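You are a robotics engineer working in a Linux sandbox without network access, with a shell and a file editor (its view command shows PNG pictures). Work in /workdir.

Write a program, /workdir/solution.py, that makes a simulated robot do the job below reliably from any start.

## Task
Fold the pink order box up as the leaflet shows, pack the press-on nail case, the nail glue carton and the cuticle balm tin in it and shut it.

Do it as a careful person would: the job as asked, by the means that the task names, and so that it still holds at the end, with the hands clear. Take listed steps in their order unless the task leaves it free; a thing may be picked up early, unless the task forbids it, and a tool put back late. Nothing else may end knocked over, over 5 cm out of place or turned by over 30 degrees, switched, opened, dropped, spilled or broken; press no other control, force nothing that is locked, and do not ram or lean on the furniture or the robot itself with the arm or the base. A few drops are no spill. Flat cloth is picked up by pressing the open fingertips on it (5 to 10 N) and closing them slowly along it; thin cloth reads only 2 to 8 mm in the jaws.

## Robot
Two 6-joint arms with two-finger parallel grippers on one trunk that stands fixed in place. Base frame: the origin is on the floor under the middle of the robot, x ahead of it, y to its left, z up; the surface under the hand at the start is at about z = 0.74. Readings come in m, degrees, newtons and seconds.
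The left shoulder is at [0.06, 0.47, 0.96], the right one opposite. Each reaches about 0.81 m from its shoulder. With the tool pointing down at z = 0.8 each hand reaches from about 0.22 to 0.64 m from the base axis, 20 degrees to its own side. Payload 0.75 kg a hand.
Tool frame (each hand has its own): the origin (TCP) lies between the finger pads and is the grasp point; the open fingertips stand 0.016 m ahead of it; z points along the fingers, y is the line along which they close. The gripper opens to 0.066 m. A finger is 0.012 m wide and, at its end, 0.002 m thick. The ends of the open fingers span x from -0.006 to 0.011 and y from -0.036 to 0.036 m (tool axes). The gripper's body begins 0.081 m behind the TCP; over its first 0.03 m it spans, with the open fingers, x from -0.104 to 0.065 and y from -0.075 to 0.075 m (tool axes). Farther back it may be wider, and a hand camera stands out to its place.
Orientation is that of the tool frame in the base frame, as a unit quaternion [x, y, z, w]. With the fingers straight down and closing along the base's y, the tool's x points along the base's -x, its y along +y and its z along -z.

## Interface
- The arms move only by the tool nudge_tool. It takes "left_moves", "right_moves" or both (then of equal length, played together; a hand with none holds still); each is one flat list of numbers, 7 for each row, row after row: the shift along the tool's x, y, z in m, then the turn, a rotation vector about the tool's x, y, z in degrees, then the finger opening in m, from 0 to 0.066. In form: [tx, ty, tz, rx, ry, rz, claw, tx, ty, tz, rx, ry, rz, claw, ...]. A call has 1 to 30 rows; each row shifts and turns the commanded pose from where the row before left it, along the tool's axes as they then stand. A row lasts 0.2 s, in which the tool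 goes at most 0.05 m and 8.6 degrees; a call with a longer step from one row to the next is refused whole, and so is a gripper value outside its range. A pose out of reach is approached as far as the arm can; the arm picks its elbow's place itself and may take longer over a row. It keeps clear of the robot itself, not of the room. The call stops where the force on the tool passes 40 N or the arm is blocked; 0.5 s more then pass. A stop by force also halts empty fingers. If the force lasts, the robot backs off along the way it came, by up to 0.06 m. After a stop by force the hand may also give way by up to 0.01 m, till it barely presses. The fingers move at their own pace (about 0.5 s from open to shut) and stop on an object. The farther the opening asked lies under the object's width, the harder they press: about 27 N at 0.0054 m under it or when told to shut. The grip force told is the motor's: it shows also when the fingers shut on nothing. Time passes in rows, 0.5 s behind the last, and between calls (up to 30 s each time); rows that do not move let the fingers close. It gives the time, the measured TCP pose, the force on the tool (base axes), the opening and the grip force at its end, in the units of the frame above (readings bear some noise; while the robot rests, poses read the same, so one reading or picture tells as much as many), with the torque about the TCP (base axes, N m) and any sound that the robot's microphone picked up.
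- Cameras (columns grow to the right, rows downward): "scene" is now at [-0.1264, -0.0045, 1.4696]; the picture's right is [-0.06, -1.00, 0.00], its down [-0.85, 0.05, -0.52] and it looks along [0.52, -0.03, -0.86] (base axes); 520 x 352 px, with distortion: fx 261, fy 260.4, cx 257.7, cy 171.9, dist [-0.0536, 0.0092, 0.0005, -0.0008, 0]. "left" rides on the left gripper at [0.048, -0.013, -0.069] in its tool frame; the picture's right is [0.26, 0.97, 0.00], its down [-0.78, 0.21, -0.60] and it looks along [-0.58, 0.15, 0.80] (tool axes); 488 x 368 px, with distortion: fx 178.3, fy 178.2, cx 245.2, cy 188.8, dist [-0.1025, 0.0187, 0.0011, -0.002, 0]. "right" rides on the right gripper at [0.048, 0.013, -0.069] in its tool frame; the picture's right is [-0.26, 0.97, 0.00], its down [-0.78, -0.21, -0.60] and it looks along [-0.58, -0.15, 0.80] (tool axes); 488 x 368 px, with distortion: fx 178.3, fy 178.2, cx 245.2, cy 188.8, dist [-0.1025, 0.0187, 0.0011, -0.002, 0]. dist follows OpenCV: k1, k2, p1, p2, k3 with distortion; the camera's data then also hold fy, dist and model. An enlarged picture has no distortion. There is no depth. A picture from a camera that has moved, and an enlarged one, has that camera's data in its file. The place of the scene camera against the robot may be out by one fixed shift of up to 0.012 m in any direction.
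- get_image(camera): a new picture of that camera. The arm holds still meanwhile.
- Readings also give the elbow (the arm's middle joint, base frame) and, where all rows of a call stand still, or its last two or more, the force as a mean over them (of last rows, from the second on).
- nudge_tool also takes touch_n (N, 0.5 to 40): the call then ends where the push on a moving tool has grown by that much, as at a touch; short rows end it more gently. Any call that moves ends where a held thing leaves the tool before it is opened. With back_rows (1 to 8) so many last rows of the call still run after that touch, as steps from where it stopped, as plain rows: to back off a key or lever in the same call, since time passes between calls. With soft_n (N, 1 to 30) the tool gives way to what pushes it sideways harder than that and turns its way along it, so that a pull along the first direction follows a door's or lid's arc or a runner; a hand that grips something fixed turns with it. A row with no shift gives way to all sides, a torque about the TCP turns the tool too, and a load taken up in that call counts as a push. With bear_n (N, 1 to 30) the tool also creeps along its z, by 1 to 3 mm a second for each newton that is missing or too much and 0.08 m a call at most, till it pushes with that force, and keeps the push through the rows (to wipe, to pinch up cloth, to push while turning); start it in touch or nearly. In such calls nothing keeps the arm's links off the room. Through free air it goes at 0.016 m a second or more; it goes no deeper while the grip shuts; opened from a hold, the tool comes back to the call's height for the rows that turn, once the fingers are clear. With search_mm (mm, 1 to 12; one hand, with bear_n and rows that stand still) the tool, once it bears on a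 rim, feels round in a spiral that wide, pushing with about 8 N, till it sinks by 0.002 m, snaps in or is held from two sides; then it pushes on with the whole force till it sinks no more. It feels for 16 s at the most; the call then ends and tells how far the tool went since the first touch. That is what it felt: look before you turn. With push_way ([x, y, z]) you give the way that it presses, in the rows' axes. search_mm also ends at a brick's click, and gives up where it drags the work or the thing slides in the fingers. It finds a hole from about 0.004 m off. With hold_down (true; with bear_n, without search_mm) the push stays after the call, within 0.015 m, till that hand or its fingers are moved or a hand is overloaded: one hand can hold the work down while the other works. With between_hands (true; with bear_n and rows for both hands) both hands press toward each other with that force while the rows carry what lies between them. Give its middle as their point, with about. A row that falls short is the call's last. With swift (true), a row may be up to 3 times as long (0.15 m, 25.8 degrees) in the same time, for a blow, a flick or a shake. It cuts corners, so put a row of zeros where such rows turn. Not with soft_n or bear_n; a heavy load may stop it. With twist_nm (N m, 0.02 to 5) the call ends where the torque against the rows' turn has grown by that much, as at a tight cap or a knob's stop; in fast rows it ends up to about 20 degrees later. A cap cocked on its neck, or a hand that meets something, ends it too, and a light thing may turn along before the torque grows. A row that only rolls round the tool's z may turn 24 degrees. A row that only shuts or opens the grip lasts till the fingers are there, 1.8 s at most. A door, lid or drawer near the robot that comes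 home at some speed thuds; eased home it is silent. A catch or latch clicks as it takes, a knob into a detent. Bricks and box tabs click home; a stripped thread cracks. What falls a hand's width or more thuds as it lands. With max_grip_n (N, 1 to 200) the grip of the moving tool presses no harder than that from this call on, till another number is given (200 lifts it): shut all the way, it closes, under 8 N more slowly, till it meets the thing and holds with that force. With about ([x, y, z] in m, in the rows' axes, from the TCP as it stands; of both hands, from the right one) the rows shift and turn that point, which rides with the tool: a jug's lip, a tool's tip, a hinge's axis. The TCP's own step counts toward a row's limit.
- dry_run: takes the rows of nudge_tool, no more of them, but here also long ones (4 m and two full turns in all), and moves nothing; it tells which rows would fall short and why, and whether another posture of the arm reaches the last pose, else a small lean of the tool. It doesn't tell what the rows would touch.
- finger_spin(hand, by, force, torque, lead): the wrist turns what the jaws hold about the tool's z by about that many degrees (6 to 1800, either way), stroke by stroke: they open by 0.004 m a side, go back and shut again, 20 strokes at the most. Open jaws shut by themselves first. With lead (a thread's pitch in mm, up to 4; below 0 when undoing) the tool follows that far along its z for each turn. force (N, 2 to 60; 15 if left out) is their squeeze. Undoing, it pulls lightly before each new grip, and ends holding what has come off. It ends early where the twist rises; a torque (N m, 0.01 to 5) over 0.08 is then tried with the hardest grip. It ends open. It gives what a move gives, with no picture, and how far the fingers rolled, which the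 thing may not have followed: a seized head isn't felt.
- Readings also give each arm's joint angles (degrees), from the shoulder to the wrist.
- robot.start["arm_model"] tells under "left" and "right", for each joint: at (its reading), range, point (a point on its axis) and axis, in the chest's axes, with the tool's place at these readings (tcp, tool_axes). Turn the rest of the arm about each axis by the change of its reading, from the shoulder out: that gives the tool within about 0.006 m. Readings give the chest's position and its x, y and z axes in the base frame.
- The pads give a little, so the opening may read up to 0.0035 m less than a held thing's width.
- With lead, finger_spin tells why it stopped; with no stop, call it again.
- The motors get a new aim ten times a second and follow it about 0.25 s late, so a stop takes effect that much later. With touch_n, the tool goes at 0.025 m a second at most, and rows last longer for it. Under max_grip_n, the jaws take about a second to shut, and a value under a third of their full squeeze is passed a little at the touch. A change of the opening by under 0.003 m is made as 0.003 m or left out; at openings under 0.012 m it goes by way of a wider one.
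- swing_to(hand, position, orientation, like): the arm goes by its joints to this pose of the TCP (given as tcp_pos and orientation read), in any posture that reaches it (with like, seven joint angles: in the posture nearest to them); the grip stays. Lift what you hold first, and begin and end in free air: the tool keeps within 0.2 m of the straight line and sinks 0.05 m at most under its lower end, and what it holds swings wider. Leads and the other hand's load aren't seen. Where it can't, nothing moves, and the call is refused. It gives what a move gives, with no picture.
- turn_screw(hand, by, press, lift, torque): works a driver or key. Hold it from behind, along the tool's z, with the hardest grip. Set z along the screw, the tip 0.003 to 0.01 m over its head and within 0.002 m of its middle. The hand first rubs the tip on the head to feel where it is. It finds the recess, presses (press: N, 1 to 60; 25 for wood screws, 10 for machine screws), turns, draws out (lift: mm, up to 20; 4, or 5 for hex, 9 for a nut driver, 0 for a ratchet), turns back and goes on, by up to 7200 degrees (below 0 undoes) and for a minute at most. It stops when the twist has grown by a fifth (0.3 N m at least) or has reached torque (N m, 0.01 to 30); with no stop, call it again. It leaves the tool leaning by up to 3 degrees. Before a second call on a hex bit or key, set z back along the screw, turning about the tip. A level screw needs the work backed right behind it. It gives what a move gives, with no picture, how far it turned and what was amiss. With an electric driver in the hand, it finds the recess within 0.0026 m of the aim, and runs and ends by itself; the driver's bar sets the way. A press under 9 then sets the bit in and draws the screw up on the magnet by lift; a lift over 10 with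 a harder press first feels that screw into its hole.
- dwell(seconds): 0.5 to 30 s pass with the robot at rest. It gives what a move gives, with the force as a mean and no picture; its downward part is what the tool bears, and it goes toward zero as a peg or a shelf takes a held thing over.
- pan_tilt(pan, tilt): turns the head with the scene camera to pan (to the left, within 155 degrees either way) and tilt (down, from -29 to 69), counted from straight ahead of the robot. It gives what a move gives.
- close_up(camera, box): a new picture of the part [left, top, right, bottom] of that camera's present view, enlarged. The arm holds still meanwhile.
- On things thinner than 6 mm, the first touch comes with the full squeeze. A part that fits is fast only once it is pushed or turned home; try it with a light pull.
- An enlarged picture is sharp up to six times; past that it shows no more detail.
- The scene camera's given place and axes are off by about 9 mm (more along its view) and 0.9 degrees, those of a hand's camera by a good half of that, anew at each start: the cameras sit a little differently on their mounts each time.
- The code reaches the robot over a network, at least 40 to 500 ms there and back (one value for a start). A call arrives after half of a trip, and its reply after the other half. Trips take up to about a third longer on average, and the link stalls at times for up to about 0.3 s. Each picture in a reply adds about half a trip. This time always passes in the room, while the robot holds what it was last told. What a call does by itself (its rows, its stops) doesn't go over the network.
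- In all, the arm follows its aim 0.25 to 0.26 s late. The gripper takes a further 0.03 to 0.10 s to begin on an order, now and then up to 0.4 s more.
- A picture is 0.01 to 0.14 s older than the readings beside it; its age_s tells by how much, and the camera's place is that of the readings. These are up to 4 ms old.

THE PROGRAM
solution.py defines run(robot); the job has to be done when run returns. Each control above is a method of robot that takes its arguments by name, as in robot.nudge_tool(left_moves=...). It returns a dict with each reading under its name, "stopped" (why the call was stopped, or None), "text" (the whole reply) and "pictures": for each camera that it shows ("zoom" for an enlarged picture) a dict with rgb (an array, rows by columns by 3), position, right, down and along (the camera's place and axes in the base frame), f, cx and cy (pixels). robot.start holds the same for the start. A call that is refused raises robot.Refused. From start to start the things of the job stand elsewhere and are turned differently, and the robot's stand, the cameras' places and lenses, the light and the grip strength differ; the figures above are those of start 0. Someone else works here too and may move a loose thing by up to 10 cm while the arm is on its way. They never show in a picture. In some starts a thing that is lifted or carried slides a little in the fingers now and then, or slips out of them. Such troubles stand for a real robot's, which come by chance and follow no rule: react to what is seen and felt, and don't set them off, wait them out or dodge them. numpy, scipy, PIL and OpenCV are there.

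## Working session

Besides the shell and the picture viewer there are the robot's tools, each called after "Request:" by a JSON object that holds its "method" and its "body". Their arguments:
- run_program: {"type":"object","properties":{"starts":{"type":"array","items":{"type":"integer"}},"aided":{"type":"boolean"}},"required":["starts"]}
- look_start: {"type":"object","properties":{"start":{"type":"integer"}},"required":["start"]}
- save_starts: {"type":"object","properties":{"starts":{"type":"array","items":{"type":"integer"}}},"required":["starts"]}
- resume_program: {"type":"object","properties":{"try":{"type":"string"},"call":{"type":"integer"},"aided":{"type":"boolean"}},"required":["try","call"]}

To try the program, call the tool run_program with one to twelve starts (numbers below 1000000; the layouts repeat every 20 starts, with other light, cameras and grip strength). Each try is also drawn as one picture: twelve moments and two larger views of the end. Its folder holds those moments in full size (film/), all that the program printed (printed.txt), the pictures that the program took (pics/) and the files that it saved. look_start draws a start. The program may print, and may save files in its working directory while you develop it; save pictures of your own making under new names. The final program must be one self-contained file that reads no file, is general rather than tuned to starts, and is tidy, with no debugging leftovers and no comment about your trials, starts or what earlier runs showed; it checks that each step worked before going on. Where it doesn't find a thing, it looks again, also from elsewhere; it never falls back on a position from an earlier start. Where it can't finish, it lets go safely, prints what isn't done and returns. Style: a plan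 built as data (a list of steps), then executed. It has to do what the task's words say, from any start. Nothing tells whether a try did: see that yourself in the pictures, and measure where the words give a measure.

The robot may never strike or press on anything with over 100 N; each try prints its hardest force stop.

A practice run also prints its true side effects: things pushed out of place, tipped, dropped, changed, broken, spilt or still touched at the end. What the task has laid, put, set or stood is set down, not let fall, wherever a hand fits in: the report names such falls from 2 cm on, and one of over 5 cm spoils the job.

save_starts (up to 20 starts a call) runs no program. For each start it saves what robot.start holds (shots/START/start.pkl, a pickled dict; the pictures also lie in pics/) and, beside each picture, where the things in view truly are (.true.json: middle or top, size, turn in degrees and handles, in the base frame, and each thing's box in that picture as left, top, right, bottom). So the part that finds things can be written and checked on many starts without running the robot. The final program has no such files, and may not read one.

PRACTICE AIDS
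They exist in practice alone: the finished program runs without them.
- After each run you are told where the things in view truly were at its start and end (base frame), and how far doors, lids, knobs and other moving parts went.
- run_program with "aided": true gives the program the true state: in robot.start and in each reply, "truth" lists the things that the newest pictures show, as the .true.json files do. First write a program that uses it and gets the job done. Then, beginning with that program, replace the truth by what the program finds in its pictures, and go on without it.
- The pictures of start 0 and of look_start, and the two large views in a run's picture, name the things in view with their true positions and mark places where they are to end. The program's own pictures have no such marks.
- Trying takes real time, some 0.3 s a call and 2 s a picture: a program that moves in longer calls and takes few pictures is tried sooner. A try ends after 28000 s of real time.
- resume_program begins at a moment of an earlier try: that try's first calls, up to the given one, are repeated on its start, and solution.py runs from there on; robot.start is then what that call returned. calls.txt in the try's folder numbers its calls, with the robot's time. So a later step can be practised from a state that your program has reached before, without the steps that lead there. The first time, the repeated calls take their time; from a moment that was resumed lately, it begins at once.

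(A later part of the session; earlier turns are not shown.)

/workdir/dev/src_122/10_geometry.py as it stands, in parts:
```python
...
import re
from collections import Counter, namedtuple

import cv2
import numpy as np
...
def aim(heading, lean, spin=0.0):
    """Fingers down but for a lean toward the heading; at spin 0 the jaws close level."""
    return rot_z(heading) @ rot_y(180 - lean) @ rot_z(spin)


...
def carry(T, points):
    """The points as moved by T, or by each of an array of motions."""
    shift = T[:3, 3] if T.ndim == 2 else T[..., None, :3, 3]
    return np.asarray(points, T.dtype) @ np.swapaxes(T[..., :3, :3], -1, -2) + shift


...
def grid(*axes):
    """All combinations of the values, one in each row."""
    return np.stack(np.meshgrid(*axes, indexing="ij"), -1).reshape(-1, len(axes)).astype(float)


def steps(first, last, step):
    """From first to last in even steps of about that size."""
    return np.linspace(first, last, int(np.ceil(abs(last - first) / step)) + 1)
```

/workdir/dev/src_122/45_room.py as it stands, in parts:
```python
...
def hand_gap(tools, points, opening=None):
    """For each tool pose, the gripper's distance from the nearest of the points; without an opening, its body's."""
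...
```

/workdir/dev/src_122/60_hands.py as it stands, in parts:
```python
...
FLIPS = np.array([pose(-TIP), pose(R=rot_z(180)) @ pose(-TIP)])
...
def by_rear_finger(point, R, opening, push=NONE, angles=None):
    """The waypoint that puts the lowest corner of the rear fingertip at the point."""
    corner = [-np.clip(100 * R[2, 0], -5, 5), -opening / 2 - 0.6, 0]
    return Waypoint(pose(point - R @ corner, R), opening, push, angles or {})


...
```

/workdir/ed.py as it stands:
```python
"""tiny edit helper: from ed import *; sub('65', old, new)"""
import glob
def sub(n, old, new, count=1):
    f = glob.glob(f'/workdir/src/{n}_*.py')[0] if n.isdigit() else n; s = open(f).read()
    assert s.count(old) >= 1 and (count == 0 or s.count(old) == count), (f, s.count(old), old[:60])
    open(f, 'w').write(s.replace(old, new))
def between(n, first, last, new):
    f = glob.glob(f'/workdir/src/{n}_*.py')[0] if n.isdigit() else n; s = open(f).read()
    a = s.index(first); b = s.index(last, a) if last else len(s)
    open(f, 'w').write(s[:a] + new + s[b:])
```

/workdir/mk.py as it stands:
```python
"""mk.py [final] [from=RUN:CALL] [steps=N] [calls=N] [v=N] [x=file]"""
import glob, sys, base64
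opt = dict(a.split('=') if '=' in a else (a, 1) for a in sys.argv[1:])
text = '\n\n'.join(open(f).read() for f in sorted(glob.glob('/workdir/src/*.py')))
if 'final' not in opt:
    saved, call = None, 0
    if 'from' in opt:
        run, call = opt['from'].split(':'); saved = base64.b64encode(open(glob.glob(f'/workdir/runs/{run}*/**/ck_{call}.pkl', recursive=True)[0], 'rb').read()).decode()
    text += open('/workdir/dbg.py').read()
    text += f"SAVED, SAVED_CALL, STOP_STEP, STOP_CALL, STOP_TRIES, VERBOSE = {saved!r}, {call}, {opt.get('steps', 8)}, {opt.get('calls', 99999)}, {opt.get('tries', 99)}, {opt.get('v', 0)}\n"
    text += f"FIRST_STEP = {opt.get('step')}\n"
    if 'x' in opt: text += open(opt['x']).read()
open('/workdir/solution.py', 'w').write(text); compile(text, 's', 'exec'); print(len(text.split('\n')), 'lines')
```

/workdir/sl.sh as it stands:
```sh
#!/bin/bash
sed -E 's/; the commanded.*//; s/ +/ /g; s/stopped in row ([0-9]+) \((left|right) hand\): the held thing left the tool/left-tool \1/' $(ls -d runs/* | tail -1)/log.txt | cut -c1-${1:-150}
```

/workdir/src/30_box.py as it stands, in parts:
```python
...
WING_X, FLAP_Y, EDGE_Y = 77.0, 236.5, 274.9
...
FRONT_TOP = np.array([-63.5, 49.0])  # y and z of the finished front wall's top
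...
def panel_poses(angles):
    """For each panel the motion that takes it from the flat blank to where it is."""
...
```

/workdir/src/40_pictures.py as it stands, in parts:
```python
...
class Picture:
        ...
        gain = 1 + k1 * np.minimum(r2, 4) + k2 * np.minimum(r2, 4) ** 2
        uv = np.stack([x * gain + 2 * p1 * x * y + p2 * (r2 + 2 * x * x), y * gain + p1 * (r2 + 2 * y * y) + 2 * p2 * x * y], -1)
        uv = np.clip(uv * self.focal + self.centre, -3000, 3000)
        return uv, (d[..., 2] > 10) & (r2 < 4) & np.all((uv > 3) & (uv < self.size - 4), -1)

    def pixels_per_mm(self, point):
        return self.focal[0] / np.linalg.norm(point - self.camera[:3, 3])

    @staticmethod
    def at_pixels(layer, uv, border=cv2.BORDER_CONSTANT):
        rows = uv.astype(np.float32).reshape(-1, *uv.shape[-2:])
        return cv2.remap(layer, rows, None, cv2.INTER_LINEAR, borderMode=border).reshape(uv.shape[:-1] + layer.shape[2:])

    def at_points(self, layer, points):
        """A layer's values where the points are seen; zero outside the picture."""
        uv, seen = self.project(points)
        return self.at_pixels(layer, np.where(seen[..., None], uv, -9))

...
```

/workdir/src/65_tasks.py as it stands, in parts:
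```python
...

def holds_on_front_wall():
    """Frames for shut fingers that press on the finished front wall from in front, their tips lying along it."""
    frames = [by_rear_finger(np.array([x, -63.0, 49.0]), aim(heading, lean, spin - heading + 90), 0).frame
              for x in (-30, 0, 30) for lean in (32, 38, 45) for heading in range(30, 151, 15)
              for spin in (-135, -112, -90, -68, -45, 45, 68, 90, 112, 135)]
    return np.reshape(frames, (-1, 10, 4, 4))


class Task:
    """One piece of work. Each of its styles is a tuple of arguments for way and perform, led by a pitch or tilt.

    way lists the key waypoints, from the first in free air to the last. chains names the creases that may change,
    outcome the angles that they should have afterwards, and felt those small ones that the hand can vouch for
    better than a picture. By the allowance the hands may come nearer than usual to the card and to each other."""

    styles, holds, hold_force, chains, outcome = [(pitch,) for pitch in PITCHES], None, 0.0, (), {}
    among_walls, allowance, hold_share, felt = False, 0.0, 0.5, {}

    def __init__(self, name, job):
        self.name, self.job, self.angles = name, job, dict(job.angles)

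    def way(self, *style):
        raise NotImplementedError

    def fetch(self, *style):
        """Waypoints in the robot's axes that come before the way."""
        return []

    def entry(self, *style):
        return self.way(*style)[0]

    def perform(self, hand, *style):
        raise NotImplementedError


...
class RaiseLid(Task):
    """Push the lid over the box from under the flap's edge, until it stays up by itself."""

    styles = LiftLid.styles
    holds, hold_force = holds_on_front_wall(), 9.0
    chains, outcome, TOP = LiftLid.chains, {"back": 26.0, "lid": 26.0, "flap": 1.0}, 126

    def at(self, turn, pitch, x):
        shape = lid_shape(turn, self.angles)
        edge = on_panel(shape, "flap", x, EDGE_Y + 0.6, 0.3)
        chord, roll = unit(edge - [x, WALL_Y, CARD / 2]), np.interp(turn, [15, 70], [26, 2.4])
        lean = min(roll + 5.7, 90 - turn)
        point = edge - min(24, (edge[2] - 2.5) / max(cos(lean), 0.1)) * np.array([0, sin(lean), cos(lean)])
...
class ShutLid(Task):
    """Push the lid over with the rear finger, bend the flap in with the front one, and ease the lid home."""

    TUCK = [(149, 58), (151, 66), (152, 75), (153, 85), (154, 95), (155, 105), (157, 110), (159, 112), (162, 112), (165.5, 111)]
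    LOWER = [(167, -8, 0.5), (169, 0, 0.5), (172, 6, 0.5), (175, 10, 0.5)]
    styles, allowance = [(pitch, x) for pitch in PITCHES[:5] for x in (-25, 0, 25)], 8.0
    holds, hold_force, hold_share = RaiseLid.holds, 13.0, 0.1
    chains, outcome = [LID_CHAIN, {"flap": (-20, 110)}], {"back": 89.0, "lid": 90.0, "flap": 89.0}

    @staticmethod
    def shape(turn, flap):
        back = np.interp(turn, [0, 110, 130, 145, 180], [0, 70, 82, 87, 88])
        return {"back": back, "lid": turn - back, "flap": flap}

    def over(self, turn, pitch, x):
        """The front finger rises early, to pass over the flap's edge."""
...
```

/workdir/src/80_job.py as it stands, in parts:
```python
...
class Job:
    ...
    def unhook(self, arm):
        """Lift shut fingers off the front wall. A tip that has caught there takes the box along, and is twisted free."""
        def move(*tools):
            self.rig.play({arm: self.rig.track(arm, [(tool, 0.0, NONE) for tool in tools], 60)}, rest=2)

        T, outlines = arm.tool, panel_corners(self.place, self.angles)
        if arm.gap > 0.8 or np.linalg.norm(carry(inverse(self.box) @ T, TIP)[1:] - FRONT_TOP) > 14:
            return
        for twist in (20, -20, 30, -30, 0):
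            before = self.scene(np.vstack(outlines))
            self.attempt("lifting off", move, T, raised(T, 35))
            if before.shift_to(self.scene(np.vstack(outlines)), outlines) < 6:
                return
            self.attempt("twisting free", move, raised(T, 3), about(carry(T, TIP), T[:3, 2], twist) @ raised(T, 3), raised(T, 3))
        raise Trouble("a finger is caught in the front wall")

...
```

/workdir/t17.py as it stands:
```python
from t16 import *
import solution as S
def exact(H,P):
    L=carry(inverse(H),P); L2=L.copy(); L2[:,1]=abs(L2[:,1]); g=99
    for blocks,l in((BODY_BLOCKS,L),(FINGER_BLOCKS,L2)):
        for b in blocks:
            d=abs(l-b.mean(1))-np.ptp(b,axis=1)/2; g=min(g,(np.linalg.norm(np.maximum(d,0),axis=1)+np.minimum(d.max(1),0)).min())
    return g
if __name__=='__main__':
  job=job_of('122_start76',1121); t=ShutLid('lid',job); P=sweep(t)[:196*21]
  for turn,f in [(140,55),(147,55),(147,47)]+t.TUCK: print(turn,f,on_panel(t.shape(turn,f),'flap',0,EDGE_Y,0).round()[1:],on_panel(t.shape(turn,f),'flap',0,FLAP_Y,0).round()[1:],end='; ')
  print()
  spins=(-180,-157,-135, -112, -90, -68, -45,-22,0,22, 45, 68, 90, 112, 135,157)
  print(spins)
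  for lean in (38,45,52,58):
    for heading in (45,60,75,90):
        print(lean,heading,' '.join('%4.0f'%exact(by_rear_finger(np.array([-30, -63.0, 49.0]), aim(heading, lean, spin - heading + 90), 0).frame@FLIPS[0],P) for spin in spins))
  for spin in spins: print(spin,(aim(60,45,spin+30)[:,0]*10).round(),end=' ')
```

Request:
{"method": "resume_program", "body": {"try": "123_start76", "call": 1187, "aided": true}}

```text
start 76: the program ran to its end; ended at 2953 s after 40 calls; force stops 0; side effects: none; picture: runs/126_start76/film.png
truly, at the start (base frame, m): pink order box middle [0.344, -0.135, 0.741], turned -140.0 degrees; press-on nail case middle [0.496, -0.008, 0.756], turned -136.0 degrees; pink order box inside top [0.346, -0.137, 0.743], turned -140.0 degrees; nail glue carton middle [0.44, 0.049, 0.756], turned -136.0 degrees; cuticle balm tin middle [0.388, 0.103, 0.756], turned -136.0 degrees; pink order box back wall middle [0.403, -0.204, 0.741], turned to -0.0 degrees (shut 90.0, open 0.0); pink order box right back ear middle [0.323, -0.272, 0.741], turned to 0.0 degrees (shut 90.0, open 0.0); pink order box right side middle [0.264, -0.204, 0.741], turned to -0.0 degrees (shut 90.0, open 0.0); pink order box lid middle [0.458, -0.269, 0.741], turned to -0.0 degrees (shut 90.0, open 0.0); pink order box left back ear middle [0.482, -0.135, 0.741], turned to 0.0 degrees (shut 90.0, open 0.0); pink order box left front ear middle [0.364, 0.003, 0.741], turned to -0.0 degrees (shut 90.0, open 0.0); pink order box right lid wing middle [0.388, -0.332, 0.741], turned to 0.0 degrees (shut 90.0, open 0.0); order board middle [0.44, 0.049, 0.744], turned -136.0 degrees; pink order box left side middle [0.424, -0.067, 0.741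], turned to -0.0 degrees (shut 90.0, open 0.0); pink order box front wall middle [0.286, -0.067, 0.741], turned to -0.0 degrees (shut 90.0, open 0.0); pink order box left lid wing middle [0.532, -0.21, 0.741], turned to 0.0 degrees (shut 90.0, open 0.0)
truly, at the end (base frame, m): pink order box middle [0.329, -0.095, 0.741], turned -160.0 degrees; press-on nail case middle [0.359, -0.086, 0.751], turned 111.0 degrees; pink order box inside top [0.33, -0.097, 0.743], turned -160.0 degrees; nail glue carton middle [0.312, -0.126, 0.751], turned 20.0 degrees; cuticle balm tin middle [0.292, -0.09, 0.752], turned -27.0 degrees; pink order box lid flap middle [0.372, -0.21, 0.907], turned to 54.7 degrees (shut 90.0, open 0.0); pink order box right lid wing middle [0.292, -0.218, 0.841], turned to 89.7 degrees (shut 90.0, open 0.0); pink order box lid middle [0.37, -0.206, 0.833], turned to 30.7 degrees (shut 90.0, open 0.0); pink order box left lid wing middle [0.437, -0.164, 0.841], turned to 89.9 degrees (shut 90.0, open 0.0); pink order box right back ear middle [0.3, -0.174, 0.765], turned to 89.2 degrees (shut 90.0, open 0.0); pink order box back wall middle [0.358, -0.174, 0.758], turned to 43.4 degrees (shut 90.0, open 0.0); order box leaflet middle [0.605, -0.45, 0.873], turned -135.0 degrees; pink order box right side middle [0.253, -0.124, 0.765], turned to 89.8 degrees (shut 90.0, open 0.0); pink order box left back ear middle [0.403, -0.136, 0.765], turned to 89.2 degrees (shut 90.0, open 0.0); pink order box wall top middle [0.307, -0.036, 0.788], turned to 93.5 degrees (shut 90.0, open 0.0); pink order box left side middle [0.405, -0.067, 0.765], turned to 89.8 degrees (shut 90.0, open 0.0)
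truly, parts that move: pink order box back wall turns from 90 (shut) to 0 (open) degrees: -0 at the start, -0 to 86.7 on the way, 43.4 at the end; pink order box right back ear turns from 90 (shut) to 0 (open) degrees: 0 at the start, 0 to 89.2 on the way, 89.2 at the end; pink order box right side turns from 90 (shut) to 0 (open) degrees: -0 at the start, -0 to 89.8 on the way, 89.8 at the end; pink order box lid turns from 90 (shut) to 0 (open) degrees: -0 at the start, -0 to 64.4 on the way, 30.7 at the end; pink order box left back ear turns from 90 (shut) to 0 (open) degrees: 0 at the start, 0 to 89.2 on the way, 89.2 at the end; pink order box left front ear turns from 90 (shut) to 0 (open) degrees: -0 at the start, -0 to -0 on the way, -0 at the end; pink order box right lid wing turns from 90 (shut) to 0 (open) degrees: 0 at the start, 0 to 89.8 on the way, 89.7 at the end; pink order box left side turns from 90 (shut) to 0 (open) degrees: -0 at the start, -0 to 89.8 on the way, 89.8 at the end
STOPPED debug stop step 7 call 1227
```

```bash
cd /workdir && ./sl.sh | cut -c1-200
```

```text
@1187 t0 lid: R(-16, 25)0 m6 hold [-34. -60. 49.] lean 45 cpu 11
Trouble with the lid: it jams.
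 lifted off, box shift 8.7
 lifted off, box shift 0.0
 see 1227 [0.89] mv 34 back 41/43 lid 33/31 flap 54/55
STOPPED debug stop step 7 call 1227
```

```bash
cd /workdir && cat > e.py <<'EOF'
from ed import *
sub('80', 'outlines) < 6:', 'outlines) < 3.5:')
between('65', 'def holds_on_front_wall', 'class Task:', '''def holds_on_front_wall(leans):
    """Frames for shut fingers that press on the finished front wall from in front, their tips lying along it."""
    frames = [by_rear_finger(np.r_[x, FRONT_TOP], aim(heading, lean, spin - heading + 90), 0).frame
              for x in (-30, 0, 30) for lean in leans for heading in range(30, 151, 15)
              for spin in (-135, -112, -90, -68, -45, 45, 68, 90, 112, 135)]
    return np.reshape(frames, (-1, 10, 4, 4))


''')
sub('65', 'holds_on_front_wall(), 9.0', 'holds_on_front_wall((32, 38, 45)), 9.0')
sub('65', '''    holds, hold_force, hold_share = RaiseLid.holds, 13.0, 0.1
''', '''    hold_force, hold_share = 13.0, 0.1
''')
sub('65', '''    @staticmethod
    def shape(turn, flap):''', '''    @cached_property
    def holds(self):
        """Those that lie low enough for the flap's edge to pass over them."""
        holds, edge = holds_on_front_wall((45, 51, 57)).reshape(-1, 4, 4), grid(steps(-72, 72, 3), [EDGE_Y], [0])
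        swept = np.vstack([carry(panel_poses(self.shape(*row))["flap"], edge) for row in [(143, 55), (146, 55), *self.TUCK[:4]]])
        return holds[hand_gap(holds @ FLIPS[0], swept, 0) > -2, None]

    @staticmethod
    def shape(turn, flap):''')
sub('10', 'from collections import Counter, namedtuple\n', 'from collections import Counter, namedtuple\nfrom functools import cached_property\n')
EOF
python3 e.py && python3 mk.py final && sed -i 's/^ShutLid.holds,P=mkholds.*/_,P=mkholds((45,),-3.2)/' t18.py && python3 t18.py && python3 mk.py from=123_start76:1187 tries=4
```

```text
2342 lines
112_start70 [ 368. -134. -199.] m19.5 r(16, -25)0 [ 25. -65.  50.] head 120 lean 51 gap -1 1s
112_start71 [ 390. -120. -158.] m19.2 r(0, -25)0 [ 30. -64.  48.] head 135 lean 57 gap -1 1s
112_start72 [ 358.  -97. -193.] m13.0 r(8, -25)0 [ 25. -65.  49.] head 105 lean 57 gap 7 1s
112_start73 [ 349.  -94. -188.] m10.3 r(-16, 25)1 [-25. -66.  50.] head 60 lean 51 gap -1 0s
122_start74 [ 325. -101. -154.] m12.6 r(-16, 25)0 [-31. -60.  53.] head 60 lean 57 gap 2 0s
122_start75 [ 321. -138. -154.] m8.2 r(-16, 25)0 [-31. -60.  52.] head 60 lean 51 gap -0 0s
122_start76 [ 334.  -97. -152.] m9.9 r(-16, 25)0 [-25. -65.  51.] head 60 lean 57 gap 4 1s
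122_start77 [ 352. -135. -161.] m16.3 r(-16, 25)0 [-31. -60.  53.] head 60 lean 57 gap 2 0s
122_start78 [ 321. -154. -143.] m7.5 r(-16, 25)0 [-31. -60.  52.] head 60 lean 51 gap -0 0s
122_start79 [ 316.  -25. -184.] m16.0 r(-8, 25)1 [-25. -65.  51.] head 60 lean 57 gap 4 0s
2506 lines
```

Request:
{"method": "resume_program", "body": {"try": "123_start76", "call": 1187, "aided": true}}

```text
start 76: the program ran to its end; ended at 2981 s after 45 calls; force stops 0; side effects: none; picture: runs/127_start76/film.png
truly, at the start (base frame, m): pink order box middle [0.344, -0.135, 0.741], turned -140.0 degrees; press-on nail case middle [0.496, -0.008, 0.756], turned -136.0 degrees; pink order box inside top [0.346, -0.137, 0.743], turned -140.0 degrees; nail glue carton middle [0.44, 0.049, 0.756], turned -136.0 degrees; cuticle balm tin middle [0.388, 0.103, 0.756], turned -136.0 degrees; pink order box back wall middle [0.403, -0.204, 0.741], turned to -0.0 degrees (shut 90.0, open 0.0); pink order box right back ear middle [0.323, -0.272, 0.741], turned to 0.0 degrees (shut 90.0, open 0.0); pink order box right side middle [0.264, -0.204, 0.741], turned to -0.0 degrees (shut 90.0, open 0.0); pink order box lid middle [0.458, -0.269, 0.741], turned to -0.0 degrees (shut 90.0, open 0.0); pink order box left back ear middle [0.482, -0.135, 0.741], turned to 0.0 degrees (shut 90.0, open 0.0); pink order box left front ear middle [0.364, 0.003, 0.741], turned to -0.0 degrees (shut 90.0, open 0.0); pink order box right lid wing middle [0.388, -0.332, 0.741], turned to 0.0 degrees (shut 90.0, open 0.0); order board middle [0.44, 0.049, 0.744], turned -136.0 degrees; pink order box left side middle [0.424, -0.067, 0.741], turned to -0.0 degrees (shut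 90.0, open 0.0); pink order box front wall middle [0.286, -0.067, 0.741], turned to -0.0 degrees (shut 90.0, open 0.0); pink order box left lid wing middle [0.532, -0.21, 0.741], turned to 0.0 degrees (shut 90.0, open 0.0)
truly, at the end (base frame, m): pink order box middle [0.338, -0.098, 0.741], turned -152.0 degrees; pink order box inside top [0.339, -0.099, 0.743], turned -152.0 degrees; pink order box right back ear middle [0.32, -0.18, 0.765], turned to 89.4 degrees (shut 90.0, open 0.0); pink order box back wall middle [0.37, -0.157, 0.765], turned to 87.3 degrees (shut 90.0, open 0.0); pink order box right lid wing middle [0.272, -0.139, 0.771], turned to 88.6 degrees (shut 90.0, open 0.0); pink order box right side middle [0.266, -0.137, 0.765], turned to 89.6 degrees (shut 90.0, open 0.0); order box leaflet middle [0.605, -0.45, 0.873], turned -135.0 degrees; pink order box lid middle [0.342, -0.104, 0.788], turned to 93.1 degrees (shut 90.0, open 0.0); pink order box wall top middle [0.308, -0.042, 0.789], turned to 88.4 degrees (shut 90.0, open 0.0); pink order box lid flap middle [0.312, -0.049, 0.769], turned to 86.5 degrees (shut 90.0, open 0.0); pink order box left lid wing middle [0.408, -0.065, 0.771], turned to 88.7 degrees (shut 90.0, open 0.0); pink order box inner wall middle [0.31, -0.045, 0.766], turned to 90.7 degrees (shut 90.0, open 0.0); pink order box front wall middle [0.306, -0.039, 0.765], turned to 89.4 degrees (shut 90.0, open 0.0); pink order box left side middle [0.41, -0.059, 0.765], turned to 89.5 degrees (shut 90.0, open 0.0)
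truly, parts that move: pink order box back wall turns from 90 (shut) to 0 (open) degrees: -0 at the start, -0 to 89.8 on the way, 87.3 at the end; pink order box right back ear turns from 90 (shut) to 0 (open) degrees: 0 at the start, 0 to 89.4 on the way, 89.4 at the end; pink order box right side turns from 90 (shut) to 0 (open) degrees: -0 at the start, -0 to 89.6 on the way, 89.6 at the end; pink order box lid turns from 90 (shut) to 0 (open) degrees: -0 at the start, -0 to 93.2 on the way, 93.1 at the end; pink order box left back ear turns from 90 (shut) to 0 (open) degrees: 0 at the start, 0 to 89.4 on the way, 89.4 at the end; pink order box left front ear turns from 90 (shut) to 0 (open) degrees: -0 at the start, -0 to -0 on the way, -0 at the end; pink order box right lid wing turns from 90 (shut) to 0 (open) degrees: 0 at the start, 0 to 89.8 on the way, 88.6 at the end; pink order box left side turns from 90 (shut) to 0 (open) degrees: -0 at the start, -0 to 89.5 on the way, 89.5 at the end
END 1232 pics 5 t 2980.6
```

```bash
cd /workdir && ./sl.sh | cut -c1-200
```

```text
@1187 t0 lid: R(-8, 25)0 m9 hold [-31. -60. 53.] lean 57 cpu 0
 lifted off, box shift 0.0
 see 1232 [0.92] mv 2 back 88/87 lid 92/93 flap 89/86
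END 1232 pics 5 t 2980.6
```

```bash
cd /workdir && cp -r src dev/src_128 && python3 mk.py tries=10
```

```text
2506 lines
```

Request:
{"method": "run_program", "body": {"starts": [80,81,82,83,84,85]}}

```text
start 80: the program ran to its end; ended at 2102 s after 983 calls; force stops 1, the hardest at 40 N; side effects: none; picture: runs/128_start80/film.png
truly, at the start (base frame, m): pink order box middle [0.342, -0.198, 0.741], turned -127.0 degrees; press-on nail case middle [0.564, -0.064, 0.756], turned -140.0 degrees; pink order box inside top [0.343, -0.199, 0.743], turned -127.0 degrees; nail glue carton middle [0.513, -0.003, 0.756], turned -140.0 degrees; cuticle balm tin middle [0.464, 0.055, 0.756], turned -140.0 degrees; pink order box right lid wing middle [0.426, -0.381, 0.741], turned to 0.0 degrees (shut 90.0, open 0.0); pink order box lid middle [0.481, -0.304, 0.741], turned to -0.0 degrees (shut 90.0, open 0.0); pink order box back wall middle [0.414, -0.253, 0.741], turned to -0.0 degrees (shut 90.0, open 0.0); pink order box right back ear middle [0.35, -0.336, 0.741], turned to 0.0 degrees (shut 90.0, open 0.0); pink order box left front ear middle [0.332, -0.059, 0.741], turned to -0.0 degrees (shut 90.0, open 0.0); pink order box lid flap middle [0.545, -0.353, 0.741], turned to 0.0 degrees (shut 90.0, open 0.0); order box leaflet middle [0.645, -0.468, 0.873], turned -150.0 degrees; pink order box left lid wing middle [0.541, -0.231, 0.741], turned to 0.0 degrees (shut 90.0, open 0.0); order board middle [0.513, -0.003, 0.744], turned -140.0 degrees; pink order box right side middle [0.278, -0.282, 0.741], turned to -0.0 degrees (shut 90.0, open 0.0); pink order box left back ear middle [0.477, -0.169, 0.741], turned to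 0.0 degrees (shut 90.0, open 0.0)
truly, at the end (base frame, m): pink order box middle [0.323, -0.146, 0.741], turned -166.0 degrees; pink order box inside top [0.323, -0.148, 0.743], turned -166.0 degrees; pink order box right back ear middle [0.285, -0.221, 0.765], turned to 89.4 degrees (shut 90.0, open 0.0); pink order box back wall middle [0.339, -0.212, 0.765], turned to 87.3 degrees (shut 90.0, open 0.0); pink order box lid middle [0.324, -0.153, 0.788], turned to 93.2 degrees (shut 90.0, open 0.0); pink order box right lid wing middle [0.249, -0.169, 0.77], turned to 88.6 degrees (shut 90.0, open 0.0); pink order box left back ear middle [0.392, -0.194, 0.765], turned to 89.4 degrees (shut 90.0, open 0.0); pink order box right side middle [0.244, -0.166, 0.765], turned to 90.9 degrees (shut 90.0, open 0.0); pink order box left lid wing middle [0.399, -0.131, 0.77], turned to 88.1 degrees (shut 90.0, open 0.0); pink order box left side middle [0.402, -0.126, 0.765], turned to 89.8 degrees (shut 90.0, open 0.0); pink order box wall top middle [0.307, -0.084, 0.789], turned to 89.0 degrees (shut 90.0, open 0.0); pink order box lid flap middle [0.309, -0.093, 0.768], turned to 86.4 degrees (shut 90.0, open 0.0); pink order box inner wall middle [0.308, -0.088, 0.765], turned to 90.1 degrees (shut 90.0, open 0.0); order box leaflet middle [0.645, -0.468, 0.873], turned -150.0 degrees; pink order box front wall middle [0.306, -0.081, 0.765], turned to 89.4 degrees (shut 90.0, open 0.0); pink order box left front ear middle [0.358, -0.072, 0.765], turned to 89.6 degrees (shut 90.0, open 0.0)
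truly, parts that move: pink order box right lid wing turns from 90 (shut) to 0 (open) degrees: 0 at the start, -0.1 to 151.2 on the way, 88.6 at the end; pink order box lid turns from 90 (shut) to 0 (open) degrees: -0 at the start, -0 to 93.6 on the way, 93.2 at the end; pink order box back wall turns from 90 (shut) to 0 (open) degrees: -0 at the start, -0.5 to 87.3 on the way, 87.3 at the end; pink order box right back ear turns from 90 (shut) to 0 (open) degrees: 0 at the start, -55.4 to 156.1 on the way, 89.4 at the end; pink order box left front ear turns from 90 (shut) to 0 (open) degrees: -0 at the start, -27.9 to 157.3 on the way, 89.6 at the end; pink order box lid flap turns from 90 (shut) to 0 (open) degrees: 0 at the start, -17 to 111.7 on the way, 86.4 at the end; pink order box left lid wing turns from 90 (shut) to 0 (open) degrees: 0 at the start, 0 to 151 on the way, 88.1 at the end; pink order box right side turns from 90 (shut) to 0 (open) degrees: -0 at the start, -0 to 153.6 on the way, 90.9 at the end
END 983 pics 146 t 2101.5

start 81: the program ran to its end; ended at 2310 s after 1006 calls; force stops 0; side effects: none; picture: runs/128_start81/film.png
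truly, at the start (base frame, m): pink order box middle [0.309, -0.133, 0.741], turned -152.0 degrees; press-on nail case middle [0.516, 0.0, 0.756], turned -134.0 degrees; pink order box inside top [0.31, -0.135, 0.743], turned -152.0 degrees; nail glue carton middle [0.459, 0.056, 0.756], turned -134.0 degrees; cuticle balm tin middle [0.405, 0.108, 0.756], turned -134.0 degrees; pink order box left front ear middle [0.357, -0.002, 0.741], turned to -0.0 degrees (shut 90.0, open 0.0); order board middle [0.459, 0.056, 0.744], turned -134.0 degrees; pink order box inner wall middle [0.241, -0.007, 0.741], turned to 0.0 degrees (shut 90.0, open 0.0); pink order box wall top middle [0.253, -0.03, 0.741], turned to -0.0 degrees (shut 90.0, open 0.0); pink order box front wall middle [0.266, -0.054, 0.741], turned to -0.0 degrees (shut 90.0, open 0.0); pink order box right side middle [0.216, -0.183, 0.741], turned to -0.0 degrees (shut 90.0, open 0.0); pink order box right front ear middle [0.172, -0.102, 0.741], turned to -0.0 degrees (shut 90.0, open 0.0); pink order box left side middle [0.401, -0.084, 0.741], turned to -0.0 degrees (shut 90.0, open 0.0); pink order box back wall middle [0.351, -0.213, 0.741], turned to -0.0 degrees (shut 90.0, open 0.0); pink order box right back ear middle [0.259, -0.262, 0.741], turned to 0.0 degrees (shut 90.0, open 0.0); pink order box left back ear middle [0.444, -0.163, 0.741], turned to 0.0 degrees (shut 90.0, open 0.0)
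truly, at the end (base frame, m): pink order box middle [0.362, -0.097, 0.741], turned -166.0 degrees; press-on nail case middle [0.393, -0.092, 0.751], turned -77.0 degrees; pink order box inside top [0.362, -0.098, 0.743], turned -166.0 degrees; nail glue carton middle [0.337, -0.126, 0.751], turned 14.0 degrees; cuticle balm tin middle [0.328, -0.085, 0.752], turned -30.0 degrees; pink order box right back ear middle [0.324, -0.171, 0.764], turned to 89.5 degrees (shut 90.0, open 0.0); pink order box back wall middle [0.378, -0.163, 0.765], turned to 87.3 degrees (shut 90.0, open 0.0); pink order box right lid wing middle [0.288, -0.119, 0.771], turned to 88.9 degrees (shut 90.0, open 0.0); order box leaflet middle [0.618, -0.419, 0.873], turned -124.0 degrees; pink order box right side middle [0.283, -0.116, 0.765], turned to 91.2 degrees (shut 90.0, open 0.0); pink order box lid middle [0.364, -0.104, 0.788], turned to 92.8 degrees (shut 90.0, open 0.0); pink order box left back ear middle [0.43, -0.146, 0.765], turned to 89.4 degrees (shut 90.0, open 0.0); pink order box left lid wing middle [0.438, -0.083, 0.771], turned to 88.5 degrees (shut 90.0, open 0.0); pink order box right front ear middle [0.297, -0.047, 0.764], turned to 89.6 degrees (shut 90.0, open 0.0); pink order box wall top middle [0.347, -0.035, 0.789], turned to 90.2 degrees (shut 90.0, open 0.0); pink order box left side middle [0.441, -0.078, 0.765], turned to 89.8 degrees (shut 90.0, open 0.0)
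truly, parts that move: pink order box left front ear turns from 90 (shut) to 0 (open) degrees: -0 at the start, -58.7 to 157.1 on the way, 89.6 at the end; pink order box inner wall turns from 90 (shut) to 0 (open) degrees: 0 at the start, 0 to 99.2 on the way, 89.5 at the end; pink order box wall top turns from 90 (shut) to 0 (open) degrees: -0 at the start, -0.2 to 98.1 on the way, 90.2 at the end; pink order box front wall turns from 90 (shut) to 0 (open) degrees: -0 at the start, -2.2 to 91.4 on the way, 89.4 at the end; pink order box right side turns from 90 (shut) to 0 (open) degrees: -0 at the start, -0 to 155.7 on the way, 91.2 at the end; pink order box right front ear turns from 90 (shut) to 0 (open) degrees: -0 at the start, -62.4 to 155.2 on the way, 89.6 at the end; pink order box left side turns from 90 (shut) to 0 (open) degrees: -0 at the start, -0 to 154.6 on the way, 89.8 at the end; pink order box back wall turns from 90 (shut) to 0 (open) degrees: -0 at the start, -0.7 to 87.3 on the way, 87.3 at the end
END 1006 pics 157 t 2309.1

start 82: the program ran to its end; ended at 3249 s after 1359 calls; force stops 2, the hardest at 44 N; side effects: none; picture: runs/128_start82/film.png
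truly, at the start (base frame, m): pink order box middle [0.328, -0.141, 0.741], turned -164.0 degrees; press-on nail case middle [0.521, 0.009, 0.756], turned -131.0 degrees; pink order box inside top [0.329, -0.142, 0.743], turned -164.0 degrees; nail glue carton middle [0.461, 0.062, 0.756], turned -131.0 degrees; cuticle balm tin middle [0.405, 0.111, 0.756], turned -131.0 degrees; pink order box back wall middle [0.353, -0.228, 0.741], turned to -0.0 degrees (shut 90.0, open 0.0); pink order box left back ear middle [0.454, -0.199, 0.741], turned to 0.0 degrees (shut 90.0, open 0.0); pink order box lid middle [0.376, -0.31, 0.741], turned to -0.0 degrees (shut 90.0, open 0.0); pink order box left lid wing middle [0.467, -0.287, 0.741], turned to 0.0 degrees (shut 90.0, open 0.0); pink order box left side middle [0.429, -0.112, 0.741], turned to -0.0 degrees (shut 90.0, open 0.0); pink order box lid flap middle [0.397, -0.387, 0.741], turned to 0.0 degrees (shut 90.0, open 0.0); pink order box right lid wing middle [0.285, -0.338, 0.741], turned to 0.0 degrees (shut 90.0, open 0.0); pink order box right back ear middle [0.251, -0.256, 0.741], turned to 0.0 degrees (shut 90.0, open 0.0); order box leaflet middle [0.607, -0.4, 0.873], turned -134.0 degrees; pink order box right side middle [0.227, -0.169, 0.741], turned to -0.0 degrees (shut 90.0, open 0.0); pink order box inner wall middle [0.289, -0.003, 0.741], turned to 0.0 degrees (shut 90.0, open 0.0)
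truly, at the end (base frame, m): pink order box middle [0.331, -0.094, 0.741], turned -158.0 degrees; pink order box inside top [0.331, -0.096, 0.743], turned -158.0 degrees; pink order box right back ear middle [0.304, -0.174, 0.765], turned to 89.4 degrees (shut 90.0, open 0.0); pink order box back wall middle [0.356, -0.157, 0.765], turned to 87.3 degrees (shut 90.0, open 0.0); order box leaflet middle [0.607, -0.4, 0.873], turned -134.0 degrees; pink order box right lid wing middle [0.261, -0.128, 0.77], turned to 88.4 degrees (shut 90.0, open 0.0); pink order box right side middle [0.255, -0.125, 0.765], turned to 90.7 degrees (shut 90.0, open 0.0); pink order box lid middle [0.333, -0.101, 0.788], turned to 93.5 degrees (shut 90.0, open 0.0); pink order box left back ear middle [0.406, -0.132, 0.765], turned to 89.4 degrees (shut 90.0, open 0.0); pink order box right front ear middle [0.258, -0.055, 0.765], turned to 89.6 degrees (shut 90.0, open 0.0); pink order box left lid wing middle [0.404, -0.069, 0.77], turned to 88.5 degrees (shut 90.0, open 0.0); pink order box wall top middle [0.307, -0.035, 0.789], turned to 89.7 degrees (shut 90.0, open 0.0); pink order box lid flap middle [0.31, -0.043, 0.768], turned to 86.0 degrees (shut 90.0, open 0.0); pink order box left side middle [0.406, -0.063, 0.765], turned to 90.0 degrees (shut 90.0, open 0.0); pink order box inner wall middle [0.308, -0.039, 0.765], turned to 89.5 degrees (shut 90.0, open 0.0); pink order box front wall middle [0.305, -0.032, 0.765], turned to 89.4 degrees (shut 90.0, open 0.0)
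truly, parts that move: pink order box back wall turns from 90 (shut) to 0 (open) degrees: -0 at the start, -3 to 87.3 on the way, 87.3 at the end; pink order box left back ear turns from 90 (shut) to 0 (open) degrees: 0 at the start, -22.5 to 158.6 on the way, 89.4 at the end; pink order box lid turns from 90 (shut) to 0 (open) degrees: -0 at the start, -0.1 to 93.6 on the way, 93.5 at the end; pink order box left lid wing turns from 90 (shut) to 0 (open) degrees: 0 at the start, 0 to 150.8 on the way, 88.5 at the end; pink order box left side turns from 90 (shut) to 0 (open) degrees: -0 at the start, -0 to 144.1 on the way, 90 at the end; pink order box lid flap turns from 90 (shut) to 0 (open) degrees: 0 at the start, -17.8 to 109.4 on the way, 86 at the end; pink order box right lid wing turns from 90 (shut) to 0 (open) degrees: 0 at the start, -0.2 to 150.3 on the way, 88.4 at the end; pink order box right back ear turns from 90 (shut) to 0 (open) degrees: 0 at the start, -70 to 156.6 on the way, 89.4 at the end
END 1359 pics 181 t 3248.7

start 83: the program ran to its end; ended at 2369 s after 1014 calls; force stops 0; side effects: none; picture: runs/128_start83/film.png
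truly, at the start (base frame, m): pink order box middle [0.327, -0.123, 0.741], turned -140.0 degrees; press-on nail case middle [0.534, -0.032, 0.756], turned -142.0 degrees; pink order box inside top [0.328, -0.124, 0.743], turned -140.0 degrees; nail glue carton middle [0.486, 0.031, 0.756], turned -142.0 degrees; cuticle balm tin middle [0.44, 0.09, 0.756], turned -142.0 degrees; pink order box left front ear middle [0.347, 0.016, 0.741], turned to -0.0 degrees (shut 90.0, open 0.0); pink order box front wall middle [0.268, -0.054, 0.741], turned to -0.0 degrees (shut 90.0, open 0.0); pink order box right front ear middle [0.187, -0.12, 0.741], turned to -0.0 degrees (shut 90.0, open 0.0); pink order box right side middle [0.247, -0.191, 0.741], turned to -0.0 degrees (shut 90.0, open 0.0); pink order box wall top middle [0.251, -0.033, 0.741], turned to -0.0 degrees (shut 90.0, open 0.0); pink order box inner wall middle [0.234, -0.013, 0.741], turned to 0.0 degrees (shut 90.0, open 0.0); order board middle [0.486, 0.031, 0.744], turned -142.0 degrees; pink order box back wall middle [0.385, -0.191, 0.741], turned to -0.0 degrees (shut 90.0, open 0.0); pink order box right back ear middle [0.305, -0.259, 0.741], turned to 0.0 degrees (shut 90.0, open 0.0); pink order box left side middle [0.407, -0.054, 0.741], turned to -0.0 degrees (shut 90.0, open 0.0); pink order box left back ear middle [0.465, -0.123, 0.741], turned to 0.0 degrees (shut 90.0, open 0.0)
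truly, at the end (base frame, m): pink order box middle [0.333, -0.081, 0.741], turned -176.0 degrees; press-on nail case middle [0.364, -0.085, 0.751], turned 95.0 degrees; pink order box inside top [0.333, -0.083, 0.743], turned -176.0 degrees; nail glue carton middle [0.306, -0.103, 0.751], turned 5.0 degrees; cuticle balm tin middle [0.303, -0.064, 0.752], turned -78.0 degrees; pink order box right back ear middle [0.284, -0.148, 0.764], turned to 89.5 degrees (shut 90.0, open 0.0); pink order box back wall middle [0.338, -0.149, 0.765], turned to 87.4 degrees (shut 90.0, open 0.0); order box leaflet middle [0.61, -0.424, 0.873], turned -137.0 degrees; pink order box left back ear middle [0.392, -0.14, 0.764], turned to 89.5 degrees (shut 90.0, open 0.0); pink order box lid middle [0.334, -0.088, 0.787], turned to 94.1 degrees (shut 90.0, open 0.0); pink order box right lid wing middle [0.256, -0.092, 0.769], turned to 88.6 degrees (shut 90.0, open 0.0); pink order box right side middle [0.253, -0.087, 0.765], turned to 91.3 degrees (shut 90.0, open 0.0); pink order box left lid wing middle [0.411, -0.08, 0.769], turned to 88.6 degrees (shut 90.0, open 0.0); pink order box left side middle [0.414, -0.075, 0.765], turned to 91.1 degrees (shut 90.0, open 0.0); pink order box wall top middle [0.329, -0.018, 0.789], turned to 86.7 degrees (shut 90.0, open 0.0)
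truly, parts that move: pink order box left front ear turns from 90 (shut) to 0 (open) degrees: -0 at the start, -69.8 to 156.9 on the way, 89.6 at the end; pink order box front wall turns from 90 (shut) to 0 (open) degrees: -0 at the start, -1.4 to 91.7 on the way, 89.4 at the end; pink order box right front ear turns from 90 (shut) to 0 (open) degrees: -0 at the start, -63.5 to 157.4 on the way, 89.6 at the end; pink order box right side turns from 90 (shut) to 0 (open) degrees: -0 at the start, -0 to 156 on the way, 91.3 at the end; pink order box wall top turns from 90 (shut) to 0 (open) degrees: -0 at the start, -0.2 to 98.3 on the way, 86.7 at the end; pink order box inner wall turns from 90 (shut) to 0 (open) degrees: 0 at the start, 0 to 105.5 on the way, 92.4 at the end; pink order box back wall turns from 90 (shut) to 0 (open) degrees: -0 at the start, -2.3 to 87.4 on the way, 87.4 at the end; pink order box right back ear turns from 90 (shut) to 0 (open) degrees: 0 at the start, -63.5 to 157.6 on the way, 89.5 at the end
END 1014 pics 148 t 2368.1

start 84: the program ran to its end; ended at 2637 s after 1147 calls; force stops 0; side effects: none; picture: runs/128_start84/film.png
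truly, at the start (base frame, m): pink order box middle [0.331, -0.143, 0.741], turned -154.0 degrees; press-on nail case middle [0.525, -0.012, 0.756], turned -140.0 degrees; pink order box inside top [0.332, -0.145, 0.743], turned -154.0 degrees; nail glue carton middle [0.474, 0.049, 0.756], turned -140.0 degrees; cuticle balm tin middle [0.427, 0.107, 0.756], turned -140.0 degrees; pink order box back wall middle [0.37, -0.225, 0.741], turned to -0.0 degrees (shut 90.0, open 0.0); pink order box right back ear middle [0.275, -0.27, 0.741], turned to 0.0 degrees (shut 90.0, open 0.0); pink order box lid middle [0.407, -0.301, 0.741], turned to -0.0 degrees (shut 90.0, open 0.0); pink order box left back ear middle [0.464, -0.179, 0.741], turned to 0.0 degrees (shut 90.0, open 0.0); pink order box right side middle [0.236, -0.189, 0.741], turned to -0.0 degrees (shut 90.0, open 0.0); pink order box left side middle [0.426, -0.098, 0.741], turned to -0.0 degrees (shut 90.0, open 0.0); pink order box right lid wing middle [0.323, -0.345, 0.741], turned to 0.0 degrees (shut 90.0, open 0.0); pink order box left lid wing middle [0.493, -0.263, 0.741], turned to 0.0 degrees (shut 90.0, open 0.0); pink order box front wall middle [0.292, -0.062, 0.741], turned to -0.0 degrees (shut 90.0, open 0.0); pink order box lid flap middle [0.442, -0.374, 0.741], turned to 0.0 degrees (shut 90.0, open 0.0); pink order box wall top middle [0.28, -0.038, 0.741], turned to -0.0 degrees (shut 90.0, open 0.0)
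truly, at the end (base frame, m): pink order box middle [0.36, -0.112, 0.741], turned -163.0 degrees; pink order box inside top [0.361, -0.114, 0.743], turned -163.0 degrees; pink order box right back ear middle [0.326, -0.189, 0.765], turned to 89.4 degrees (shut 90.0, open 0.0); pink order box back wall middle [0.38, -0.177, 0.765], turned to 87.5 degrees (shut 90.0, open 0.0); pink order box right lid wing middle [0.288, -0.14, 0.768], turned to 88.2 degrees (shut 90.0, open 0.0); pink order box right side middle [0.283, -0.136, 0.765], turned to 90.5 degrees (shut 90.0, open 0.0); pink order box lid middle [0.362, -0.119, 0.786], turned to 95.2 degrees (shut 90.0, open 0.0); pink order box left back ear middle [0.431, -0.157, 0.765], turned to 89.4 degrees (shut 90.0, open 0.0); order box leaflet middle [0.633, -0.423, 0.873], turned -144.0 degrees; pink order box right front ear middle [0.292, -0.067, 0.765], turned to 89.6 degrees (shut 90.0, open 0.0); pink order box left lid wing middle [0.436, -0.095, 0.768], turned to 88.5 degrees (shut 90.0, open 0.0); pink order box wall top middle [0.342, -0.052, 0.789], turned to 89.8 degrees (shut 90.0, open 0.0); pink order box left side middle [0.439, -0.089, 0.765], turned to 89.7 degrees (shut 90.0, open 0.0); pink order box lid flap middle [0.345, -0.06, 0.764], turned to 84.4 degrees (shut 90.0, open 0.0); pink order box inner wall middle [0.343, -0.055, 0.765], turned to 89.3 degrees (shut 90.0, open 0.0); pink order box front wall middle [0.341, -0.048, 0.765], turned to 89.4 degrees (shut 90.0, open 0.0)
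truly, parts that move: pink order box back wall turns from 90 (shut) to 0 (open) degrees: -0 at the start, -1.8 to 87.5 on the way, 87.5 at the end; pink order box right back ear turns from 90 (shut) to 0 (open) degrees: 0 at the start, -60.6 to 156.9 on the way, 89.4 at the end; pink order box lid turns from 90 (shut) to 0 (open) degrees: -0 at the start, -0.1 to 95.4 on the way, 95.2 at the end; pink order box left back ear turns from 90 (shut) to 0 (open) degrees: 0 at the start, -24 to 158 on the way, 89.4 at the end; pink order box right side turns from 90 (shut) to 0 (open) degrees: -0 at the start, -0 to 155.1 on the way, 90.5 at the end; pink order box left side turns from 90 (shut) to 0 (open) degrees: -0 at the start, -0 to 144.6 on the way, 89.7 at the end; pink order box right lid wing turns from 90 (shut) to 0 (open) degrees: 0 at the start, -0.2 to 150.2 on the way, 88.2 at the end; pink order box left lid wing turns from 90 (shut) to 0 (open) degrees: 0 at the start, 0 to 151.6 on the way, 88.5 at the end
END 1147 pics 170 t 2636.3

start 85: the program ran to its end; ended at 2185 s after 964 calls; force stops 0; side effects: none; picture: runs/128_start85/film.png
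truly, at the start (base frame, m): pink order box middle [0.327, -0.139, 0.741], turned -146.0 degrees; press-on nail case middle [0.509, -0.004, 0.756], turned -132.0 degrees; pink order box inside top [0.328, -0.14, 0.743], turned -146.0 degrees; nail glue carton middle [0.45, 0.05, 0.756], turned -132.0 degrees; cuticle balm tin middle [0.394, 0.1, 0.756], turned -132.0 degrees; pink order box back wall middle [0.378, -0.214, 0.741], turned to -0.0 degrees (shut 90.0, open 0.0); pink order box lid middle [0.425, -0.284, 0.741], turned to -0.0 degrees (shut 90.0, open 0.0); pink order box left back ear middle [0.464, -0.154, 0.741], turned to 0.0 degrees (shut 90.0, open 0.0); pink order box right back ear middle [0.29, -0.272, 0.741], turned to 0.0 degrees (shut 90.0, open 0.0); pink order box left side middle [0.414, -0.08, 0.741], turned to -0.0 degrees (shut 90.0, open 0.0); pink order box right side middle [0.24, -0.198, 0.741], turned to -0.0 degrees (shut 90.0, open 0.0); pink order box left lid wing middle [0.505, -0.233, 0.741], turned to 0.0 degrees (shut 90.0, open 0.0); pink order box right lid wing middle [0.349, -0.339, 0.741], turned to 0.0 degrees (shut 90.0, open 0.0); pink order box inner wall middle [0.246, -0.02, 0.741], turned to 0.0 degrees (shut 90.0, open 0.0); pink order box left front ear middle [0.362, -0.003, 0.741], turned to -0.0 degrees (shut 90.0, open 0.0); pink order box wall top middle [0.261, -0.042, 0.741], turned to -0.0 degrees (shut 90.0, open 0.0)
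truly, at the end (base frame, m): pink order box middle [0.326, -0.108, 0.741], turned -151.0 degrees; pink order box inside top [0.327, -0.11, 0.743], turned -151.0 degrees; pink order box right back ear middle [0.31, -0.19, 0.764], turned to 89.5 degrees (shut 90.0, open 0.0); pink order box back wall middle [0.36, -0.167, 0.765], turned to 87.3 degrees (shut 90.0, open 0.0); pink order box right lid wing middle [0.261, -0.15, 0.77], turned to 88.8 degrees (shut 90.0, open 0.0); pink order box right side middle [0.256, -0.148, 0.765], turned to 91.1 degrees (shut 90.0, open 0.0); pink order box lid middle [0.33, -0.114, 0.788], turned to 93.1 degrees (shut 90.0, open 0.0); order box leaflet middle [0.624, -0.418, 0.873], turned -135.0 degrees; pink order box left back ear middle [0.405, -0.136, 0.765], turned to 89.4 degrees (shut 90.0, open 0.0); pink order box right front ear middle [0.25, -0.078, 0.764], turned to 89.6 degrees (shut 90.0, open 0.0); pink order box wall top middle [0.295, -0.053, 0.789], turned to 86.7 degrees (shut 90.0, open 0.0); pink order box lid flap middle [0.299, -0.06, 0.768], turned to 86.5 degrees (shut 90.0, open 0.0); pink order box left lid wing middle [0.396, -0.074, 0.77], turned to 88.6 degrees (shut 90.0, open 0.0); pink order box inner wall middle [0.297, -0.056, 0.766], turned to 92.4 degrees (shut 90.0, open 0.0); pink order box left side middle [0.397, -0.068, 0.765], turned to 90.2 degrees (shut 90.0, open 0.0); pink order box front wall middle [0.293, -0.05, 0.765], turned to 89.4 degrees (shut 90.0, open 0.0)
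truly, parts that move: pink order box back wall turns from 90 (shut) to 0 (open) degrees: -0 at the start, -0.4 to 87.3 on the way, 87.3 at the end; pink order box lid turns from 90 (shut) to 0 (open) degrees: -0 at the start, -0.1 to 93.3 on the way, 93.1 at the end; pink order box left back ear turns from 90 (shut) to 0 (open) degrees: 0 at the start, -42.4 to 158.6 on the way, 89.4 at the end; pink order box right back ear turns from 90 (shut) to 0 (open) degrees: 0 at the start, -52.2 to 157.4 on the way, 89.5 at the end; pink order box left side turns from 90 (shut) to 0 (open) degrees: -0 at the start, -0 to 150 on the way, 90.2 at the end; pink order box right side turns from 90 (shut) to 0 (open) degrees: -0 at the start, -0 to 152.6 on the way, 91.1 at the end; pink order box left lid wing turns from 90 (shut) to 0 (open) degrees: 0 at the start, -0.1 to 150.8 on the way, 88.6 at the end; pink order box right lid wing turns from 90 (shut) to 0 (open) degrees: 0 at the start, -0.1 to 150.9 on the way, 88.8 at the end
END 964 pics 139 t 2185.1
```

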